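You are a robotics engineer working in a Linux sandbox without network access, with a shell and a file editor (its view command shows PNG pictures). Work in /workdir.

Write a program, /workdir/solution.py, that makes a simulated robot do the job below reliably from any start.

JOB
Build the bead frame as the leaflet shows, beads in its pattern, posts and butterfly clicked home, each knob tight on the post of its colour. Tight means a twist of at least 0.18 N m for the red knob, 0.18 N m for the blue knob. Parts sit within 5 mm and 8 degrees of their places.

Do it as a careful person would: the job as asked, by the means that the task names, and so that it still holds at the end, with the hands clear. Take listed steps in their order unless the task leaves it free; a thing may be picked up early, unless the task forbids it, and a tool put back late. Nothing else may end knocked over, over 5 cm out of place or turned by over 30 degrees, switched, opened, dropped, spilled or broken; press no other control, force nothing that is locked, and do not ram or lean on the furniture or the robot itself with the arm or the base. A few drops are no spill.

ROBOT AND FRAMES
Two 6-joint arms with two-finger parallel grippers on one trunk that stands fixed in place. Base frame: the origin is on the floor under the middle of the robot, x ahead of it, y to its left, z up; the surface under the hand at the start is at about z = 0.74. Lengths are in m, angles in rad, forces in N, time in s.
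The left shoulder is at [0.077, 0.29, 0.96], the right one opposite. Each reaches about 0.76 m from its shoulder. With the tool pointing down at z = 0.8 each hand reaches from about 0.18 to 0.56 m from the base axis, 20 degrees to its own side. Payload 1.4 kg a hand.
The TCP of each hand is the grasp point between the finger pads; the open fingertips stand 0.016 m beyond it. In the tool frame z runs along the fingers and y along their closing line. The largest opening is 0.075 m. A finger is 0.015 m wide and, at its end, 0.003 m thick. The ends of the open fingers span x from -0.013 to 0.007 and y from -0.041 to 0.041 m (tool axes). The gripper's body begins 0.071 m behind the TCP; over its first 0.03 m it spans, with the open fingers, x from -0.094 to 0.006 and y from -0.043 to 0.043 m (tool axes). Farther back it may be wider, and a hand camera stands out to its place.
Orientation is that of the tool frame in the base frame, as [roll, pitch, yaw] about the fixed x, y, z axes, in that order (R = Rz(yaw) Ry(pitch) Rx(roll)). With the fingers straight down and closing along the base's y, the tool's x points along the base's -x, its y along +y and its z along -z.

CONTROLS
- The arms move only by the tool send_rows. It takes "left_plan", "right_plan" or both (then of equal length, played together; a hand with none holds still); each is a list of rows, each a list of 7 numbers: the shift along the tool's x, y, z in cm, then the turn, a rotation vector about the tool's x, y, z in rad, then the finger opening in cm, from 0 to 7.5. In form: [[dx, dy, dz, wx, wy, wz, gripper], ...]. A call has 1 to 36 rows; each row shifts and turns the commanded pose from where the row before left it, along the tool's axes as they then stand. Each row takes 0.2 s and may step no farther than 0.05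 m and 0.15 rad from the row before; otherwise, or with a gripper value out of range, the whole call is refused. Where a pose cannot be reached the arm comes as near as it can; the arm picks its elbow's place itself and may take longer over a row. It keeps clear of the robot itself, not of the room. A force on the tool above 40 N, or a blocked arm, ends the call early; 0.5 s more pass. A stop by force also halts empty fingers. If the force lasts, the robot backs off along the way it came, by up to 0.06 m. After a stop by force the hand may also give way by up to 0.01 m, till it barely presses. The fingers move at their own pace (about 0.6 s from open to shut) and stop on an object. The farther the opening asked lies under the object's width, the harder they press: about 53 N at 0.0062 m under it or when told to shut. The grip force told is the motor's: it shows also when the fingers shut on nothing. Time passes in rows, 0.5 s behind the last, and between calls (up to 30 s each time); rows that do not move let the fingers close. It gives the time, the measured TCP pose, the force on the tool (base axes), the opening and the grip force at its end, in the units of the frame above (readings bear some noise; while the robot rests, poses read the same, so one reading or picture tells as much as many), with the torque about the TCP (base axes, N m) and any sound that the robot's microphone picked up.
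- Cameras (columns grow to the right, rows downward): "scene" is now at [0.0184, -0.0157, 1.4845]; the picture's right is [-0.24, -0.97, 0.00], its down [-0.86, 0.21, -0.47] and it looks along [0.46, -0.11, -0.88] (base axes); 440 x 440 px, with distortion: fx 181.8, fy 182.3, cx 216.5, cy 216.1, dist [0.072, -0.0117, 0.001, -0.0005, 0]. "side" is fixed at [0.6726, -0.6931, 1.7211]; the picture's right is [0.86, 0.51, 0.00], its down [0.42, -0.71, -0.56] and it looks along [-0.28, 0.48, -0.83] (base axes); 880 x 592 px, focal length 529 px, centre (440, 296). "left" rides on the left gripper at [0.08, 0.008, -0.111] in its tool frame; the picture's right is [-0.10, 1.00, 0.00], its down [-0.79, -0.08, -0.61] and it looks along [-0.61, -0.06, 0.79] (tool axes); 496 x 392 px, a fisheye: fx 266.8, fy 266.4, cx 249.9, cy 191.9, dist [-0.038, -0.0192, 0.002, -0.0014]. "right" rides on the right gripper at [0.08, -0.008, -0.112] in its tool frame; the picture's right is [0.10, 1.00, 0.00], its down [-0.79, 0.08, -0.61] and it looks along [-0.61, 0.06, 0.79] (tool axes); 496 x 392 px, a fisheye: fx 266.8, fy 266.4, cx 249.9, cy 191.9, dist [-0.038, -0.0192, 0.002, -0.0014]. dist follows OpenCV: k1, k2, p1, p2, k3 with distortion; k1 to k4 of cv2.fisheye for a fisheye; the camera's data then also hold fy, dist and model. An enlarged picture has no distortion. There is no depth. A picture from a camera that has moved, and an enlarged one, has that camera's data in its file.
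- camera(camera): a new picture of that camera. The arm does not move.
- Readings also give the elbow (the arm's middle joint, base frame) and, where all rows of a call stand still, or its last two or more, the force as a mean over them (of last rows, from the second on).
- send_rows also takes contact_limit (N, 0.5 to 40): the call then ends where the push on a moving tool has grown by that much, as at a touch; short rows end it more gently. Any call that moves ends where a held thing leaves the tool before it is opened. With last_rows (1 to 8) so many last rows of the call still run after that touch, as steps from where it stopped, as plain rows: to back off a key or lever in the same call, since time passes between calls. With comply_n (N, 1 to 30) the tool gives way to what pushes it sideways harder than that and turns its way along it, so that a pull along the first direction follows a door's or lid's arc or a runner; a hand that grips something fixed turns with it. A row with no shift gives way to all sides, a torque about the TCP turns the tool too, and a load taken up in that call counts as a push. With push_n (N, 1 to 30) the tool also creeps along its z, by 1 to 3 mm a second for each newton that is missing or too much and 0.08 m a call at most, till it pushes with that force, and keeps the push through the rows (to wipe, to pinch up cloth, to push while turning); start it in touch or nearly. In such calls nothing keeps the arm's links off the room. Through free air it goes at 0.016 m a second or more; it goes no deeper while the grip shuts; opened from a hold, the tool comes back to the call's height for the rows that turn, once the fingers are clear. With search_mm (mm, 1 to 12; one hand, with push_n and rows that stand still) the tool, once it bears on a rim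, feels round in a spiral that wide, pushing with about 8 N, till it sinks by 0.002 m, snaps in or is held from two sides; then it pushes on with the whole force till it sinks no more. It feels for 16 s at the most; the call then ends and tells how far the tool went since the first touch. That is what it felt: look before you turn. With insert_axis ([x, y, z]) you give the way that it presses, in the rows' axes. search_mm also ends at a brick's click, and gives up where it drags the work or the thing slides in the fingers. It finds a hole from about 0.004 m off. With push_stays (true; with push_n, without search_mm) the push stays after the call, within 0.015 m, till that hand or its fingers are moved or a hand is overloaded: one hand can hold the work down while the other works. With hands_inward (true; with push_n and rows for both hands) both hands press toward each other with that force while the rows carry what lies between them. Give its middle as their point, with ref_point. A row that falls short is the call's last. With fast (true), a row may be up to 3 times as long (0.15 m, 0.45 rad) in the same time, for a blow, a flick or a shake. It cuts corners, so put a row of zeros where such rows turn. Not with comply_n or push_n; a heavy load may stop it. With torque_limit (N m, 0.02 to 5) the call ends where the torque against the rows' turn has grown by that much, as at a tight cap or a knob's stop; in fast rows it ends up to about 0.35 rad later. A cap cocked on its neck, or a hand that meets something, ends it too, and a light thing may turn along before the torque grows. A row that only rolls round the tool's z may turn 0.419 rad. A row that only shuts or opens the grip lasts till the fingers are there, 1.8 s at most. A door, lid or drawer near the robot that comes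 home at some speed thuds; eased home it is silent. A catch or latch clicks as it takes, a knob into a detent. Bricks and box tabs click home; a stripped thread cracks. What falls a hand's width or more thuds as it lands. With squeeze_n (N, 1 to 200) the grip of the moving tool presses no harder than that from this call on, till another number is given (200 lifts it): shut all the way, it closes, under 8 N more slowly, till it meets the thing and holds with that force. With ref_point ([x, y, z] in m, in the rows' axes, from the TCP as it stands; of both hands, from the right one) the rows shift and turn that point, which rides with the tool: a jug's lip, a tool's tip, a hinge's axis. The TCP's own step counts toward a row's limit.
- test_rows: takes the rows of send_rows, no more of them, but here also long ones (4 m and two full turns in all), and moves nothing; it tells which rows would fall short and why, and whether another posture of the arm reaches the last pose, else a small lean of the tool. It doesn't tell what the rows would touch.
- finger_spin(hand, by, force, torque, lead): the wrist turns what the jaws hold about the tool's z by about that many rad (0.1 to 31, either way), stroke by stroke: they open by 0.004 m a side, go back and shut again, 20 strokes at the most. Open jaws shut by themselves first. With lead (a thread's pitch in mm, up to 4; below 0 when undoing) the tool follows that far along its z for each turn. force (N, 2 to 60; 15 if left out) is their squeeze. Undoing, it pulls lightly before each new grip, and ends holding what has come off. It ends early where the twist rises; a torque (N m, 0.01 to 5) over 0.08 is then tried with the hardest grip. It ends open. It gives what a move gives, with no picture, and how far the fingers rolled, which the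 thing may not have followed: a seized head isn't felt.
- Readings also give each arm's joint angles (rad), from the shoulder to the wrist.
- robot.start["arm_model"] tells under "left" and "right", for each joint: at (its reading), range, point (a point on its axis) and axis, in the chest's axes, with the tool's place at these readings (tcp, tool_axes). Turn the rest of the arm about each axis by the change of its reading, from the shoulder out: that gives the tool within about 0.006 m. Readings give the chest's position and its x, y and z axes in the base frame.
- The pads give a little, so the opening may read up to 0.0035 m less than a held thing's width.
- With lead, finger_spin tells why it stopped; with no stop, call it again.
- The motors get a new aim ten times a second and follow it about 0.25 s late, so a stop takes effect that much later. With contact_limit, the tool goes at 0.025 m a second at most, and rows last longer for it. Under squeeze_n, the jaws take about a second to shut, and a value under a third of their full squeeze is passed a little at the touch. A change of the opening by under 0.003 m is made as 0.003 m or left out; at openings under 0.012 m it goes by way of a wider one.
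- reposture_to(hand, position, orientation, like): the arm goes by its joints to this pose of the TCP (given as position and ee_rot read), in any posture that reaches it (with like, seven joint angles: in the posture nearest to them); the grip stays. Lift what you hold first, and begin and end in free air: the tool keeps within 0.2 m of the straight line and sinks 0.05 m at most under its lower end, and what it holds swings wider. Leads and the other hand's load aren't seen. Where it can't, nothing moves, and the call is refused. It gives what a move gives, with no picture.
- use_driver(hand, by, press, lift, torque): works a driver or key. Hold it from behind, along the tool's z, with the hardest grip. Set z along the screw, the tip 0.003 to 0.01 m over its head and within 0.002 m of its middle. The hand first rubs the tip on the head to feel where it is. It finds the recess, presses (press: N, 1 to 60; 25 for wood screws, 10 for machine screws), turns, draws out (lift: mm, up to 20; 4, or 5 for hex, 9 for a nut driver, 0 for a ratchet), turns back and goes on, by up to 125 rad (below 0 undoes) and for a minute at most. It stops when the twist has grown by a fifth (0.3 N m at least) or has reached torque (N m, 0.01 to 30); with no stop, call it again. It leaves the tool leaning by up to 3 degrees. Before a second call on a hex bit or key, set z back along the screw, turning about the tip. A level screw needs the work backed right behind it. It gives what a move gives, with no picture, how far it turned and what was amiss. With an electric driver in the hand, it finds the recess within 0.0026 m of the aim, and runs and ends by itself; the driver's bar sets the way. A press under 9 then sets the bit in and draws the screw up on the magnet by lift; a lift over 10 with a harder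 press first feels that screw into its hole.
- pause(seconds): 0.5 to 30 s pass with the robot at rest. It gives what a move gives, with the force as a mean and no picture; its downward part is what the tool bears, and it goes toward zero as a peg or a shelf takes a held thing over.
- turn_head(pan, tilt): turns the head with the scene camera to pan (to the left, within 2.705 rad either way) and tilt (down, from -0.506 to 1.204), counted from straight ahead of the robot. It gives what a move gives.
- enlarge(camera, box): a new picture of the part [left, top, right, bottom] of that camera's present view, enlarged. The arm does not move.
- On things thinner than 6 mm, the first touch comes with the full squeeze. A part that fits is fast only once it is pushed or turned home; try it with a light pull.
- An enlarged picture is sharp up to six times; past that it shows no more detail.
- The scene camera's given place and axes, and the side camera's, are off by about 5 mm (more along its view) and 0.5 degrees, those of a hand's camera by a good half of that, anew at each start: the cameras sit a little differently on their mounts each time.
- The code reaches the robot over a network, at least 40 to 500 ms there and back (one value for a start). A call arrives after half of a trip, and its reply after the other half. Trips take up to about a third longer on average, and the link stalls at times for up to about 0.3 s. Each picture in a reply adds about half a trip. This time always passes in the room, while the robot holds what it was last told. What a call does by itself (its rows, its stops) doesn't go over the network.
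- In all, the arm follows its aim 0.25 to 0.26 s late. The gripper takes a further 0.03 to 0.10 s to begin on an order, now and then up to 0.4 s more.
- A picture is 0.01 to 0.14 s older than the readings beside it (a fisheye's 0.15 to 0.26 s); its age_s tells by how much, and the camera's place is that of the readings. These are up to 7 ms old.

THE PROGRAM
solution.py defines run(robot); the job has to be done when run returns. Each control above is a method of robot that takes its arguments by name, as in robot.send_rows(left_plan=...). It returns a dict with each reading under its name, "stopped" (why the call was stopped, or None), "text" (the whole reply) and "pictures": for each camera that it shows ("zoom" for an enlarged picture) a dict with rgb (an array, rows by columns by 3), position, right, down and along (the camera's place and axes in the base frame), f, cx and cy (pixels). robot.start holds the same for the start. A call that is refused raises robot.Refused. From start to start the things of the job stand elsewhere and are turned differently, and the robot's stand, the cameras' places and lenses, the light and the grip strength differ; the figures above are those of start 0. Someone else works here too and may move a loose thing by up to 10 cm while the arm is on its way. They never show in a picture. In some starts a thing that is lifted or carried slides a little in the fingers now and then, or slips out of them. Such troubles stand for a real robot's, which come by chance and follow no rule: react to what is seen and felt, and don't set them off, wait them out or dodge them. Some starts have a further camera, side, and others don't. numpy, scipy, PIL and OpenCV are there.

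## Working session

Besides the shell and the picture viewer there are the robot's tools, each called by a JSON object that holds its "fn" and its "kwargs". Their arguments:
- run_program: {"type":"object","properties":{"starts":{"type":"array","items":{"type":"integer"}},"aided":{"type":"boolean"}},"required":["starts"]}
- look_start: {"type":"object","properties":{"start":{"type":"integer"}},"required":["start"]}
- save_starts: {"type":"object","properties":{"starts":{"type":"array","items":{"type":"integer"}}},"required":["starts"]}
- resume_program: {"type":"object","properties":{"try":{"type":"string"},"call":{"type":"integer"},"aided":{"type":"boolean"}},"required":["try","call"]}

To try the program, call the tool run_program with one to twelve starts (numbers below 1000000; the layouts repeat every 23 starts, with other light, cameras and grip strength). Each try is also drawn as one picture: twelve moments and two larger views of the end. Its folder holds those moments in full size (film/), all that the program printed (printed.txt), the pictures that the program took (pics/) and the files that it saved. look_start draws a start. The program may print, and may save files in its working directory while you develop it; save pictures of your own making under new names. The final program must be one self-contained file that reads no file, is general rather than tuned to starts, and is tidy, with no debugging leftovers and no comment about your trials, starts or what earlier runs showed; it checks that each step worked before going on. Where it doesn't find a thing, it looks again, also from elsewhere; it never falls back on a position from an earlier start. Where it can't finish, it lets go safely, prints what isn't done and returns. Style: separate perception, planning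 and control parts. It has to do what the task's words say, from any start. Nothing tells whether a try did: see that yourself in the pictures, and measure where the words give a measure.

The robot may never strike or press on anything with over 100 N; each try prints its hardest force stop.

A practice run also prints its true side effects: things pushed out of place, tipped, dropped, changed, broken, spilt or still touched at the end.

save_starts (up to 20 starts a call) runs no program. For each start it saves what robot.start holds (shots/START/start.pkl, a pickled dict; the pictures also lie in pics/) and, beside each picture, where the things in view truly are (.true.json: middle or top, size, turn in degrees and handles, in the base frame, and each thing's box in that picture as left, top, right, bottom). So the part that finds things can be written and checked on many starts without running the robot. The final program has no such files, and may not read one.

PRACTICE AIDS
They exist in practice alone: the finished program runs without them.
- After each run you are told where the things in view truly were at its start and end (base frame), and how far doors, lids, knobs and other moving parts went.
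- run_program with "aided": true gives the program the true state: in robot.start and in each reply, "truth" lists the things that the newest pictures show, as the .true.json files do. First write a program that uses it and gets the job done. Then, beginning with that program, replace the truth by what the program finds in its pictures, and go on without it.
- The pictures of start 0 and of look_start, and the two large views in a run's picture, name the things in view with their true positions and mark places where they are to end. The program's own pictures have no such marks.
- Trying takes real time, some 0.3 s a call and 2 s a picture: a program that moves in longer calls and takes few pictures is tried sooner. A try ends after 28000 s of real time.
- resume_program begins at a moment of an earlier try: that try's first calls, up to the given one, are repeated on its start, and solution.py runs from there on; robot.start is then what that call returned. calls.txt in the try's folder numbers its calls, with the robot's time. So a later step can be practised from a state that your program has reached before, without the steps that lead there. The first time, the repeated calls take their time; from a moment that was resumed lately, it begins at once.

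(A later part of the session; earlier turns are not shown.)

View /tmp/m1.png

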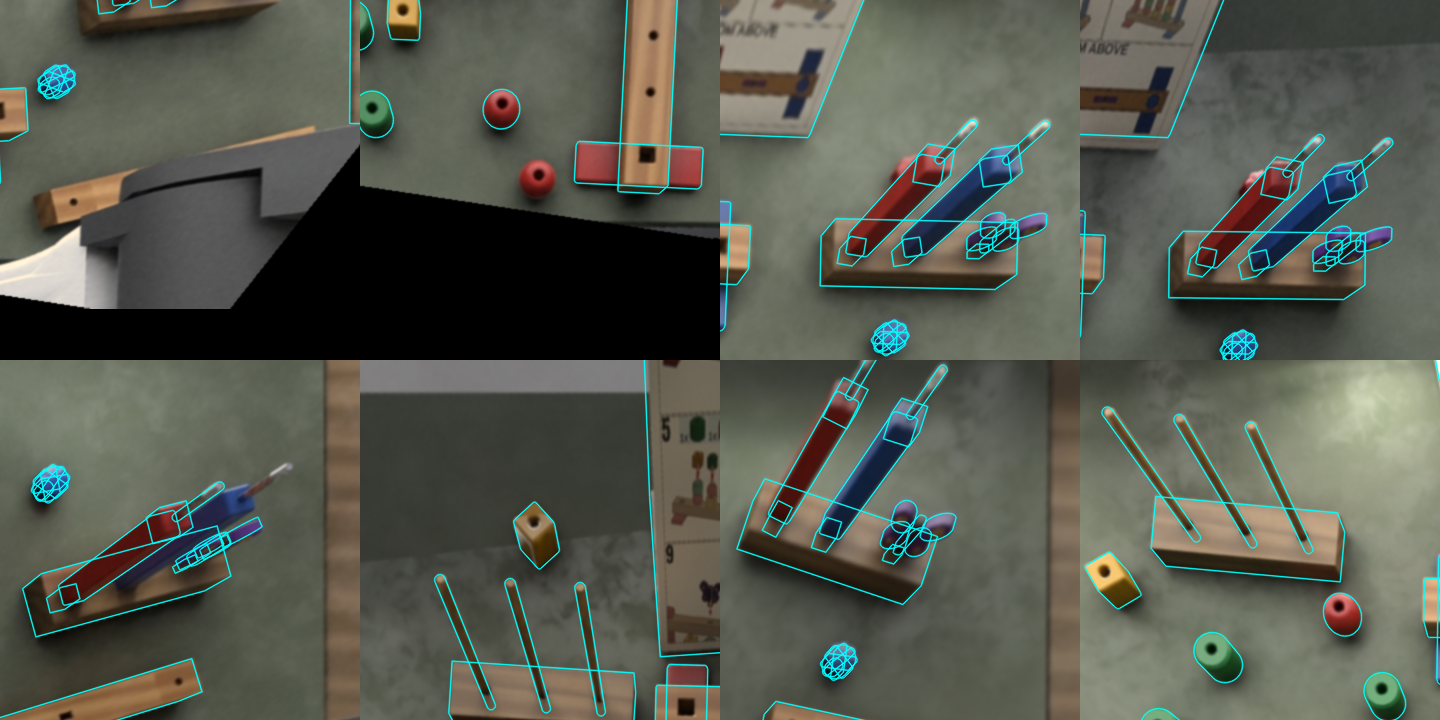

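```bash
cd /workdir && wc -l src/*.py && cat build.sh
```

```text
   144 src/a_geometry.py
   145 src/b_parts.py
   194 src/c_robot.py
   407 src/d_vision.py
   267 src/e_survey.py
   523 src/f_planning.py
   203 src/g_control.py
   386 src/h_workshop.py
   400 src/i_job.py
  2669 total
#!/bin/bash
# ./build.sh [dev files] [runs/X/ckNNNN.pkl]: joins src/*.py into solution.py (and dev/sol.py for offline tests)
cd /workdir
python3 - "$@" <<'PY'
import sys,glob,base64,zlib
s='\n\n'.join(open(f).read().rstrip('\n')+'\n' for f in sorted(glob.glob('src/*.py')))
open('dev/sol.py','w').write(s)
if not sys.argv[1:]: s=''.join(l for l in s.splitlines(True) if not l.lstrip().startswith('log('))
if sys.argv[1:]!=['-n']:
    for f in sys.argv[1:]:
        if f.endswith('.pkl'): s+=f"\nRESUME=({base64.b64encode(zlib.compress(open(f,'rb').read()))!r},{int(f[-8:-4])})\n"
        else: s+='\n\n'+open(f).read()
    open('solution.py','w').write(s)
    compile(s,'solution.py','exec')
PY
```

```bash
cd /workdir && cat src/e_survey.py
```

```text
# ======================================================================================
# Perception: finding the table, the leaflet and the parts in a view from above.
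# ======================================================================================

CELL = 0.003
MAP_CORNER, MAP_SIZE = np.array([0.09, -1.02]), (280, 560)        # columns run along x, rows along y
LOOKING_DOWN = np.c_[-Y, -X, -Z]


def top_view(views, pixel=0.0012):
    """Joins views into one that looks straight down on the table."""
    eye = views[0].eye
    far = MAP_CORNER + np.array(MAP_SIZE) * CELL + (0.15, 0.1)
    size = tuple(int(n) for n in ((far - MAP_CORNER + (0, 0.1)) / pixel)[::-1])
    return stitch(views, LOOKING_DOWN, (eye[2] - TABLE) / pixel, ((far - eye[:2]) / pixel)[::-1], size)


def map_points(height):
    x, y = np.meshgrid(*(corner + CELL * np.arange(n) for corner, n in zip(MAP_CORNER, MAP_SIZE)))
    return np.stack([x, y, np.full(x.shape, height)], -1)


def level_map(view, image, height):
    """The image, laid out on the level plane at this height."""
    return sample(image, view.pixels(map_points(height)))


def find_table(view):
    """The lowest and highest x and y of the table top, from its long straight edges. Its far edge is out of reach."""
    xs, ys = (corner + CELL * np.arange(n) for corner, n in zip(MAP_CORNER, MAP_SIZE))
    shade, seen = np.log(level_map(view, view.rgb, TABLE) + 8), level_map(view, view.valid, TABLE) > 0.99
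    by_y, by_x = (np.linalg.norm(np.gradient(shade, axis=axis), axis=2) * seen for axis in (0, 1))
    sides = np.percentile(by_y[:, (xs > 0.27) & (xs < 0.8)], 40, axis=1)
    right, left = ys[np.argmax(sides * (ys < -0.35))], ys[np.argmax(sides * (ys > 0.1))]
    front = np.median(by_x[np.abs(ys + 0.1) < 0.4], axis=0)
    return np.array([(xs[np.argmax(front * (xs > 0.15) * (xs < 0.35))], right), (xs[-1], left)])


def rating(view, thing, others, fit):
    """From about 0 to 1: how well the thing at its pose explains the view."""
    colour, visible = colour_match(view, thing, others)
    return fit.support * min(1.0, colour / 0.8) * min(1.0, 0.5 + 1.5 * visible, fit.seen / 12) + 0.15 * (
        hole_match(view, thing, others) - bool(thing.shape.holes)) / 2


def lying_doubt(pose, shape, place, yaw):
    return spread(pose, (place, place, 0.002), (0.01, 0.01, yaw), pivot=apply(pose, shape.centre))


def grounded(pose, guess, shape, eye):
    """A fitted pose, slid along the line of sight to the height of the guess, and with the guess's tilt."""
    centre, height = apply(pose, shape.centre), apply(guess, shape.centre)[2]
    axes = turn(Z * difference(pose, guess)[5])[:3, :3] @ guess[:3, :3]
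    return frame(eye + (centre - eye) * (height - eye[2]) / (centre[2] - eye[2]), axes) @ frame(-shape.centre)


def guesses_on_table(view, kind, rests, known, table):
    """Poses on the table at which the kind's colour fills its footprint and ends around it."""
    shape, guesses = SHAPES[kind], []
    colour = shape.solids[0].colour
    covered = np.max([view.tint(other) for other in TINTS if other != colour], axis=0)
    evidence = np.maximum(view.tint(colour), 0.3 * covered)
    for body in bodies_of(known) + view.blinds:
        paint(view.size, view.silhouette(*body), 0.0 if body[1].colour in (colour, None) else 0.3, evidence)
    places = map_points(TABLE)[..., :2]
    on_table = ((places > table[0] - 0.01) & (places < table[1] + 0.01)).all(-1)
    for rest in rests:
        corners = apply(rest, np.vstack([solid.corners for solid in shape.solids if solid.colour == colour]))
        low, high = corners[:, 2].min(), corners[:, 2].max()
        filled = np.min([level_map(view, evidence, TABLE + low + (high - low) * t) for t in (0.2, 0.5, 0.8)], axis=0)
        half = int(np.linalg.norm(corners[:, :2], axis=1).max() / CELL) + 5
        oblong = np.ptp(corners[:, 0]) > 1.5 * np.ptp(corners[:, 1])
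        yaws = np.linspace(0, np.pi, min(2 * half, 60), endpoint=False) if oblong else np.zeros(1)
        merits = []
        for yaw in yaws:
            footprint = cv2.convexHull((apply(turn(Z * yaw), corners)[:, :2] / CELL + half).astype(np.float32))
            inside = paint(np.full(2, 2 * half + 1), footprint[:, 0], 1)
            rim = cv2.dilate(inside, np.ones((7, 7))) - cv2.dilate(inside, np.ones((3, 3)))
            merits.append(cv2.filter2D(filled, -1, inside / inside.sum() - rim / rim.sum(), borderType=cv2.BORDER_CONSTANT))
        merit = np.max(merits, axis=0) * on_table
        for _ in range(KIT[kind] + 3):
            row, column = np.unravel_index(np.argmax(merit), merit.shape)
            if merit[row, column] < 0.25:
                break
            yaw = yaws[np.argmax([layer[row, column] for layer in merits])]
            if oblong:
                turns = (0, np.pi) if len(shape.twins) < 48 else (0,)
            elif rest[2, 2] ** 2 > 0.5:
                turns = np.arange(3 if shape.order < 24 else 1) * 120 * DEG / shape.order
            else:
                turns = np.arange(0, 180 if len(shape.twins) > shape.order else 360, 30) * DEG
            guesses += [flat(*places[row, column], yaw + extra) @ rest for extra in turns]
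            cv2.circle(merit, (int(column), int(row)), max(8, half // 3), 0, -1)
            footprint = (apply(guesses[-1] @ inverse(rest), corners)[:, :2] - MAP_CORNER) / CELL
            paint(MAP_SIZE, cv2.convexHull(footprint.astype(np.float32))[:, 0], 0, merit)
    return guesses


def guesses_in_stands(view, kind, known):
    """Upright poses along the middle of the stands at which the kind's colour shows."""
    guesses = []
    for stand in (thing for thing in known if thing.kind == "stand"):
        poses = [stand.pose @ shift(x, 0, STAND_TOP - STAND_DEPTH[kind]) for x in np.arange(-0.09, 0.091, 0.005)]
        merits = np.array([colour_match(view, Thing(kind, pose))[0] for pose in poses])
        for _ in range(KIT[kind]):
            best = np.argmax(np.convolve(merits, (0.3, 1, 0.3), "same"))
            if merits[best] > 0.4:
                guesses.append(poses[best])
            merits[max(0, best - 6):best + 7] = 0
    return guesses


def overlaps(thing, others, depth=0.007):
    points = apply(thing.pose, thing.shape.skin)
    return any(solid.distance(apply(inverse(pose), points)).min() < -depth for pose, solid in bodies_of(others))


def find_kind(view, kind, count, known, table, fallen=False, least=0.5):
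    """Up to count things of this kind in the view, other than the known ones; with fallen, in any rest."""
    shape, others, rated = SHAPES[kind], bodies_of(known), []
    rests = [rest for rest in shape.rests if fallen or lean(rest) == 0]
    guesses = [(pose, known) for pose in guesses_on_table(view, kind, rests, known, table)]
    if kind in STAND_DEPTH:
        guesses += [(pose, [thing for thing in known if thing.kind != "stand"]) for pose in guesses_in_stands(view, kind, known)]
    for pose, apart in guesses:
        fit = fit_outline([view], shape.solids, pose, lying_doubt(pose, shape, 0.005, 0.3), others, 4.0)
        thing = Thing(kind, fit.pose)
        if fit.support > 0.3 and not overlaps(thing, apart):
            thing.merit = rating(view, thing, others, fit) + 0.05 * (lean(pose) == 0)
            thing.pose = grounded(fit.pose, pose, shape, view.eye)
            rated.append(thing)
    found = []
    for thing in sorted(rated, key=lambda thing: -thing.merit):
        if thing.merit > least and len(found) < count and not overlaps(thing, found) and all(
                np.linalg.norm(thing.centre - other.centre) > 0.012 for other in found):
            found.append(thing)
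    return found


def still_there(view, thing, others):
    """Whether the view does not speak against a known thing; it is measured anew if it shows well."""
    shape, others = thing.shape, bodies_of(others)
    fit = fit_outline([view], shape.solids, thing.pose, lying_doubt(thing.pose, shape, 0.004, 0.1), others, 5.0)
    colour, visible = colour_match(view, thing, others)
    if rating(view, Thing(thing.kind, fit.pose), others, fit) > 0.55 and visible > 0.5:
        thing.pose = grounded(fit.pose, thing.pose, shape, view.eye)
        return True
    return visible < 0.15 or colour > 0.6 and (fit.support > 0.45 or fit.seen < 12)


def find_frame(view, solids, pose, others, table):
    """The pose of the base with the solids built on it, sought first where it was and then farther off; or None."""
    def guesses():
        yield level(pose), 0.004
        for angle in (0, 12, -12, 24, -24, 36, -36):
            yield level(pose) @ turn(Z * angle * DEG), 0.04
        for guess in guesses_on_table(view, "base", SHAPES["base"].rests, others, table):
            yield guess, 0.02

    best = None
    for start, place in guesses():
        fit = locate([view], solids, start, spread(start, (place, place, 0.001), (0.002, 0.002, 0.12)), bodies_of(others))
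        best = fit if best is None or fit.merit > best.merit else best
        if best.merit > 0.75:
            break
    return level(best.pose) if best.merit > 0.5 else None


def find_kit(view, known, table, fallen=False):
    """The known things, and as many of the kit's other parts as the view shows."""
    things = list(known)
    for least in (0.35, 0.5):
        for kind, count in KIT.items():
            things = [thing for thing in things if thing in known or thing.kind != kind or thing.merit > 0.8]
            missing = count - sum(thing.kind == kind for thing in things)
            if missing:
                things += find_kind(view, kind, missing, things, table, fallen, least if kind == "stand" else 0.5)
    return things


# Marks that every leaflet has, in millimetres from its upper left corner: (left, top, right, bottom, darkness).
LEAFLET_MARKS = (
    [(13, 6, 90, 24, 0.55), (100, 6, 196, 24, 0.55), (263, 205, 344, 214, 0.35), (268, 243, 405, 263, 0.55),
     (272, 223, 291, 283, 0.75), (381, 223, 401, 283, 0.75), (146, 214, 155, 259, 0.8), (214, 224, 223, 269, 0.8),
     (163, 231, 206, 262, 0.55), (176, 212, 193, 224, 0.6), (47, 236, 69, 253, 0.6)]
    + [(x, y, x + 7, y + 14, 0.6) for x in (10, 111, 212, 313) for y in (31, 118)] + [(10, 205, 17, 219, 0.6)]
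    + [(8, y - 1, 412, y + 1, 0.2) for y in (30, 116, 203, 290)]
    + [(x - 1, 30, x + 1, y, 0.2) for x, y in ((8.5, 290), (109, 290), (210, 203), (311, 203), (411.5, 290))]
    + [(259.5, 203, 261.5, 290, 0.2)])
LEAFLET_BARS = [((15, 71), (102, 86), 11), ((143, 222), (225, 233), 9), ((140, 261), (228, 273), 11),
                ((230, 143), (290, 152), 7)]
# Where the beads are drawn, by layer and rod: in the finished frame, and in the step that adds them.
LEAFLET_BEADS = np.array([[[(168.5, 256.5), (184.5, 259.5), (200.5, 262.0)],
                           [(168.5, 248.0), (184.5, 250.5), (200.5, 253.0)],
                           [(168.5, 239.0), (184.5, 241.0), (200.5, 243.5)]],
                          [[(244.5, 69.0), (260.0, 72.0), (276.0, 74.0)],
                           [(346.0, 61.0), (361.5, 63.0), (377.0, 66.0)],
                           [(43.5, 146.0), (58.0, 147.0), (72.5, 149.0)]]])


def leaflet_template():
    ink = np.zeros((297, 420), np.float32)
    for left, top, right, bottom, darkness in LEAFLET_MARKS:
        ink[int(top):int(bottom), int(left):int(right)] = darkness
    for start, end, thickness in LEAFLET_BARS:
        cv2.line(ink, start, end, 0.7, thickness)
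    return ink


def sheet_picture(view, image, pose, step, margin=0.0):
    """The image on the leaflet's plane, step metres to the pixel, with a margin at either side."""
    corner = (0, SHEET[0] / 2 + margin - step / 2, SHEET[1] - step / 2, 1)
    plane = (inverse(view.pose) @ pose @ SHEET_POSE)[:3] @ np.c_[(0, -step, 0, 0), (0, 0, -step, 0), corner]
    size = round((SHEET[0] + 2 * margin) / step), round(SHEET[1] / step)
    return cv2.warpPerspective(image, view.lens @ plane, size, flags=cv2.INTER_LINEAR | cv2.WARP_INVERSE_MAP)


def ink_of(view, width):
    """How much darker each pixel is than the paper around it."""
    grey = view.rgb.mean(2)
    paper = cv2.morphologyEx(grey, cv2.MORPH_CLOSE, np.ones((width, width)))
    return 1 - (grey + 1) / (paper + 1)


def find_leaflet(view):
    """The leaflet's pose, and how well its print matches there."""
    ink = ink_of(view, int(0.04 * view.focal))
    blurred = cv2.GaussianBlur(ink, (0, 0), 0.002 * view.focal)
    template = cv2.resize(leaflet_template(), (70, 50), interpolation=cv2.INTER_AREA)
    best = (-1, None)
    for yaw, distance in itertools.product(np.arange(-32, 33, 4) * DEG, np.arange(0.45, 0.86, 0.008)):
        pose = turn(Z * yaw) @ flat(distance, 0, 0)
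        strip = sheet_picture(view, blurred, pose, 0.006, 0.6)
        strip[:, ::2] += 0.03                                   # so that blank stretches match nothing
        match = cv2.matchTemplate(strip, template, cv2.TM_CCOEFF_NORMED)[0]
        if match.max() > best[0]:
            best = match.max(), pose @ shift(y=0.6 - 0.006 * np.argmax(match))
    return best[1], best[0]


def read_pattern(view, pose):
    """The kinds of the beads by layer and rod, or None if the print is unclear; also the refined pose."""
    template = cv2.GaussianBlur(leaflet_template(), (0, 0), 1.5)
    ink = cv2.GaussianBlur(ink_of(view, int(0.04 * view.focal)), (0, 0), 0.0012 * view.focal)

    def placed(step):
        return nudged(pose, np.r_[step[:3], 0, 0, step[3] * 4])

    def mismatch(step):
        seen = sheet_picture(view, ink, placed(step), 0.001)
        return np.r_[(seen - template)[::2, ::2].ravel(), 100 * step[2]]

    pose = placed(least_squares(lambda x: mismatch(x - 1), np.ones(4), diff_step=5e-4, max_nfev=15, x_scale=0.01).x - 1)
    sheet = sheet_picture(view, view.rgb, pose, 0.001)
    votes = np.zeros(LEAFLET_BEADS.shape[:3] + (3,))
    for index in np.ndindex(*votes.shape[:3]):
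        u, v = np.round(LEAFLET_BEADS[index]).astype(int)
        around = sheet[v - 25:v + 26, u - 25:u + 26].reshape(-1, 3)
        paper = around[around.sum(1) > np.percentile(around.sum(1), 80)].mean(0) + 1
        x, y = chroma(sheet[v - 2:v + 3, u - 3:u + 4] / paper * 150)
        for k, hue in enumerate(np.array([-3, 42, 135]) * DEG):
            votes[index][k] = np.mean((np.cos(np.arctan2(y, x) - hue) > np.cos((22, 22, 45)[k] * DEG)) * (np.hypot(x, y) > 0.06))
    votes = votes.sum(0)
    kinds = np.array(list(BEAD_COLOURS))[votes.argmax(-1)]
    ranked = np.sort(votes, -1)
    clear = (ranked[..., 2] - ranked[..., 1]).min() > 0.4 and all((kinds == kind).sum() == 3 for kind in BEAD_COLOURS)
    return (kinds.tolist() if clear else None), pose
```

```bash
cd /workdir && cat src/a_geometry.py src/b_parts.py
```

```text
"""Builds the bead frame with a two-armed robot.

The file has these parts: geometry, the shapes of the parts, the model of the robot,
perception, planning, control, and the job itself.
"""
import functools
import itertools

import cv2
import numpy as np
from scipy.linalg import eigh
from scipy.optimize import least_squares
from scipy.sparse.csgraph import dijkstra
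from scipy.spatial import ConvexHull
from scipy.spatial.transform import Rotation

# ======================================================================================
# Geometry. A pose is a 4 x 4 matrix; lengths are in metres and angles in radians.
# ======================================================================================

TABLE = 0.74
X, Y, Z = np.eye(3)
DEG = np.pi / 180


def frame(position=(0, 0, 0), axes=np.eye(3)):
    pose = np.eye(4)
    pose[:3, :3] = axes
    pose[:3, 3] = position
    return pose


def shift(x=0.0, y=0.0, z=0.0):
    return frame((x, y, z))


def turn(vector):
    return frame(axes=cv2.Rodrigues(np.asarray(vector, float))[0])


def flat(x, y, yaw, z=TABLE):
    """An upright pose."""
    return shift(x, y, z) @ turn(Z * yaw)


def inverse(pose):
    return frame(-pose[:3, :3].T @ pose[:3, 3], pose[:3, :3].T)


def apply(pose, points):
    return points @ np.swapaxes(pose[..., :3, :3], -1, -2) + (
        pose[:3, 3] if pose.ndim == 2 else pose[..., None, :3, 3])


def rotation_vector(axes):
    return Rotation.from_matrix(axes).as_rotvec()


def nudged(pose, step):
    """The pose shifted by step[:3] and turned about its origin by step[3:], in outer axes."""
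    return frame(pose[:3, 3] + step[:3], turn(step[3:])[:3, :3] @ pose[:3, :3])


def difference(pose, origin):
    """The step that nudges origin to pose."""
    return np.r_[pose[:3, 3] - origin[:3, 3], rotation_vector(pose[:3, :3] @ origin[:3, :3].T)]


def gap(a, b):
    """The distance and the angle between two poses."""
    step = difference(a, b)
    return np.linalg.norm(step[:3]), np.linalg.norm(step[3:])


def between(a, b, count):
    """Evenly spaced poses after a, ending at b."""
    step = difference(b, a)
    return np.array([nudged(a, step * (i + 1) / count) for i in range(count)])


def unit(vector):
    return vector / np.linalg.norm(vector, axis=-1, keepdims=True)


def heading(pose):
    return np.arctan2(pose[1, 0], pose[0, 0])


def level(pose):
    """The upright pose on the table under this one."""
    return flat(*pose[:2, 3], heading(pose))


def lean(pose):
    return np.arccos(np.clip(pose[2, 2], -1, 1))


FACETS = unit(np.array([d for d in itertools.product((1, 0, -1), repeat=3) if d > (0, 0, 0)], float))


class Solid:
    """A convex body: exact corners for outlines, and 26 bounding planes for distances and rays."""

    def __init__(self, corners, colour=None):
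        self.corners = np.asarray(corners, float)
        self.colour = colour
        reach = self.corners @ FACETS.T
        self.low, self.high = reach.min(0), reach.max(0)
        self.bounds = np.array(list(itertools.product(*zip(self.corners.min(0), self.corners.max(0)))))

    def distance(self, points):
        reach = points @ FACETS.T
        return np.maximum(reach - self.high, self.low - reach).max(-1)

    def hides(self, eye, points, grow):
        start, run = FACETS @ eye, (points - eye) @ FACETS.T + 1e-12
        a, b = (self.low - grow - start) / run, (self.high + grow - start) / run
        enter, leave = np.minimum(a, b).max(1), np.maximum(a, b).min(1)
        return (enter < leave) & (enter < 1) & (leave > 0)


def block(centre, size, colour=None, rounding=0.0):
    signs = np.array(list(itertools.product((-1, 1), repeat=3)))
    bulge = rounding * FACETS[(FACETS >= 0).all(1)] if rounding else np.zeros((1, 3))
    return Solid(np.vstack([centre + s * (np.array(size) / 2 - rounding + bulge) for s in signs]), colour)


def turned(profile, colour=None, centre=(0, 0, 0), sides=40):
    """A body of revolution about z; the profile lists (radius, height)."""
    angles = np.arange(sides) * 2 * np.pi / sides
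    rings = [np.c_[r * np.cos(angles), r * np.sin(angles), np.full(sides, z)] for r, z in profile]
    return Solid(np.vstack(rings) + centre, colour)


def skin(solids, spacing):
    """Points on the surface of the solids, about one for each cell of the given size."""
    points = [solid.corners for solid in solids]
    for solid in solids:
        for triangle in solid.corners[ConvexHull(solid.corners).simplices]:
            n = int(1.5 * np.linalg.norm(triangle - np.roll(triangle, 1, 0), axis=1).max() / spacing) + 1
            i, j = np.triu_indices(n + 1)
            points.append(np.c_[i, j - i, n - j] / n @ triangle)
    points = np.vstack(points)
    return points[np.unique(np.round(points / spacing), axis=0, return_index=True)[1]]
# ======================================================================================
# The parts. Each has its origin at the middle of its foot, z up, x along its length.
# ======================================================================================

ROD_PLACES = (-0.064, 0.0, 0.064)       # along the base, from its red end
POST_PLACES = {"red": -0.135, "blue": 0.135}
BASE_TOP, BEAD_HEIGHT, ROD_LENGTH, ROD_DEPTH = 0.044, 0.035, 0.162, 0.023
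TENON, POST_TOP, STUD_TOP, RAIL_HEIGHT, KNOB_HEIGHT, PEG = 0.022, 0.149, 0.189, 0.028, 0.021, 0.014
STAND_TOP = 0.030
STAND_DEPTH = {"rod": 0.024, "red post": TENON, "blue post": TENON, "butterfly": PEG}
BEAD_COLOURS = {"ball": "red", "cube": "yellow", "drum": "green"}


class Shape:
    """What is known about one kind of part.

    holes: (centre, outward axis, radius) of the dark openings.
    pinches: (point, closing axis, width, cost) of the ways to hold it.
    order: how many equal places it has in a full turn about z; two_ended: alike upside down.
    rests: the turns under which it lies still on the table.
    marks: flat dark openings whose outlines show in close-ups.
    """

    def __init__(self, solids, holes=(), pinches=(), order=1, two_ended=False, rests=((0, 0, 0),), marks=()):
        self.solids, self.holes, self.pinches, self.order = solids, holes, pinches, order
        self.details = solids + list(marks)
        self.corners = np.vstack([solid.corners for solid in solids])
        self.centre = (self.corners.min(0) + self.corners.max(0)) / 2
        self.radius = np.linalg.norm(self.corners - self.centre, axis=1).max()
        self.tall = self.centre[2] > 0.05
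        self.skin = skin(solids, 0.008) if pinches else None
        flips = [np.eye(4)] + [shift(z=2 * self.centre[2]) @ turn(X * np.pi)] * two_ended
        self.twins = np.array([flip @ turn(Z * 2 * np.pi * i / order) for flip in flips for i in range(order)])
        self.rests = []
        for vector in rests:
            pose = turn(np.array(vector) * DEG) @ frame(-self.centre)
            self.rests.append(shift(z=-apply(pose, self.corners)[:, 2].min()) @ pose)


def across(count, height, width, cost=0.0):
    """Pinches through the z axis, evenly spread over a half turn."""
    return [(Z * height, np.array([np.cos(a), np.sin(a), 0]), width, cost) for a in np.arange(count) * np.pi / count]


def along_bar(places, height, width):
    return [(np.array([x, 0, height]), Y, width, 12 * abs(x)) for x in places]


def bead_shape(solid, width, order):
    bore = [(Z * BEAD_HEIGHT, Z, 0.0065), (Z * 0, -Z, 0.0065)]
    pinches = across(min(order // 2, 12), BEAD_HEIGHT / 2, width) + across(min(order // 2, 12), 0.025, width, 1.0)
    pinches += [(np.array([0, 0, BEAD_HEIGHT / 2]), Z, BEAD_HEIGHT, 3.0)]
    return Shape([solid], bore, pinches, order, True, [(0, 0, 0), (0, 90, 0)])


def post_shape(colour):
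    """Its glossy top mirrors the room, so it counts as having no colour."""
    solids = [block(Z * (TENON + POST_TOP - 0.010) / 2, (0.026, 0.026, POST_TOP - 0.010 - TENON), colour, 0.003),
              block(Z * (POST_TOP - 0.007), (0.026, 0.026, 0.014)),
              block(Z * TENON / 2, (0.018, 0.018, TENON)),
              turned([(0.004, POST_TOP), (0.004, STUD_TOP)], sides=12)]
    pinches = across(2, 0.136, 0.026) + across(2, 0.120, 0.026, 0.3) + across(2, 0.095, 0.026, 0.6)
    return Shape(solids, (), pinches, 4, rests=[(0, 0, 0), (0, 90, 0)])


def knob_shape(colour):
    heights = (0.0076, KNOB_HEIGHT)
    angles = np.linspace(-13, 13, 5) * DEG
    lobe = (0.0166 + 0.0011 * np.cos(8 * angles)) * np.exp(1j * angles)
    lobes = [Solid([(p.real, p.imag, z) for p in np.r_[lobe, -lobe] * 1j ** (i / 2) for z in heights], colour)
             for i in range(4)]
    solids = [turned([(0.0158, z) for z in heights], colour)] + lobes + [turned([(0.009, 0), (0.009, 0.0076)], sides=12)]
    return Shape(solids, [(Z * 0, -Z, 0.004)], across(12, 0.015, 0.034), 8, rests=[(0, 0, 0), (180, 0, 0), (0, 90, 0)])


def butterfly_shape():
    def wing(middle, long, short, slope, side):
        angles = np.arange(20) * np.pi / 10
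        rim = middle + (long * np.cos(angles) + 1j * short * np.sin(angles)) * np.exp(1j * slope * DEG)
        return Solid([(side * p.real, y, PEG + p.imag) for p in rim for y in (-0.0054, 0.0054)], "purple")

    ovals = [(0.0193 + 0.0373j, 0.0148, 0.0104, 43), (0.0136 + 0.0149j, 0.0131, 0.0112, -52)]
    solids = [wing(*oval, side) for oval in ovals for side in (-1, 1)]
    solids += [block(Z * (PEG + 0.0195), (0.010, 0.015, 0.039), None, 0.003), block(Z * PEG / 2, (0.014, 0.008, PEG))]
    pinches = [(Z * (PEG + 0.028), Y, 0.015, 0.0), (Z * (PEG + 0.040), X, 0.064, 1.0)]
    return Shape(solids, (), pinches, 2, rests=[(0, 0, 0), (90, 0, 0)])


def make_shapes():
    ball = [(np.sqrt(0.0215 ** 2 - z * z), z + BEAD_HEIGHT / 2) for z in 0.0215 * np.sin(np.linspace(-0.951, 0.951, 13))]
    drum = [(0.019, 0), (0.021, 0.002), (0.021, 0.033), (0.019, BEAD_HEIGHT)]
    rod = [(0.004, 0), (0.005, 0.001), (0.005, ROD_LENGTH - 0.001), (0.004, ROD_LENGTH)]
    feet = [block((x, 0, 0.006), (0.048, 0.15, 0.012), colour, 0.0035) for colour, x in POST_PLACES.items()]
    rail_holes = [(np.array([x, 0, RAIL_HEIGHT]), Z, 0.004) for x in (-0.135, 0, 0.135)]
    rail_marks = [turned([(0.0045, RAIL_HEIGHT)], "dark", X * x, 20) for x in POST_PLACES.values()]
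    rail_marks += [block(Z * RAIL_HEIGHT, (0.0145, 0.0085, 0), "dark")]
    shapes = {
        "base": Shape([block(Z * 0.028, (0.34, 0.05, 0.032), "wood", 0.002)] + feet,
                      pinches=along_bar((0, -0.03, 0.03, -0.06, 0.06), 0.033, 0.05)),
        "stand": Shape([block(Z * STAND_TOP / 2, (0.21, 0.06, STAND_TOP), "wood")],
                       pinches=along_bar((0, -0.03, 0.03), 0.021, 0.06), order=2),
        "rail": Shape([block(Z * RAIL_HEIGHT / 2, (0.316, 0.04, RAIL_HEIGHT), "wood")], rail_holes,
                      along_bar((0, -0.03, 0.03, -0.06, 0.06), 0.019, 0.04), 2,
                      rests=[(0, 0, 0), (90, 0, 0), (180, 0, 0)], marks=rail_marks),
        "rod": Shape([turned(rod, "wood", sides=24)], (),
                     [pinch for z, cost in ((0.112, 0), (0.081, 0.3), (0.05, 0)) for pinch in across(12, z, 0.010, cost)],
                     24, True, [(0, 90, 0)]),
        "ball": bead_shape(turned(ball, "red"), 0.043, 24),
        "drum": bead_shape(turned(drum, "green"), 0.042, 24),
        "cube": bead_shape(block(Z * BEAD_HEIGHT / 2, (BEAD_HEIGHT,) * 3, "yellow", 0.003), BEAD_HEIGHT, 4),
        "butterfly": butterfly_shape(),
    }
    for colour in POST_PLACES:
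        shapes[colour + " post"] = post_shape(colour)
        shapes[colour + " knob"] = knob_shape(colour)
    return shapes


SHAPES = make_shapes()
KIT = {"base": 1, "rail": 1, "stand": 2, "red post": 1, "blue post": 1, "butterfly": 1, "rod": 3,
       "cube": 3, "drum": 3, "ball": 3, "red knob": 1, "blue knob": 1}

SHEET = (0.420, 0.297)                   # the leaflet leans back on a prop; x points into it
SHEET_POSE = shift(z=0.005) @ turn(Y * 30 * DEG)
SHAPES["leaflet"] = Shape([Solid([(x, y * SHEET[0] / 2, z) for x, z in ((0, 0), (0, 0.005), (0.149, 0.263), (0.19, 0))
                                  for y in (-1, 1)])])


class Thing:
    """A part on the table, in a hand, or built in (then seat is its pose on the base)."""

    def __init__(self, kind, pose):
        self.kind, self.shape, self.pose, self.seat = kind, SHAPES[kind], pose, None
        self.merit, self.failed_grasps = 1.0, []

    @property
    def centre(self):
        return apply(self.pose, self.shape.centre)

    def bodies(self):
        return [(self.pose, solid) for solid in self.shape.solids]


def bodies_of(things):
    return [body for thing in things for body in thing.bodies()]
```

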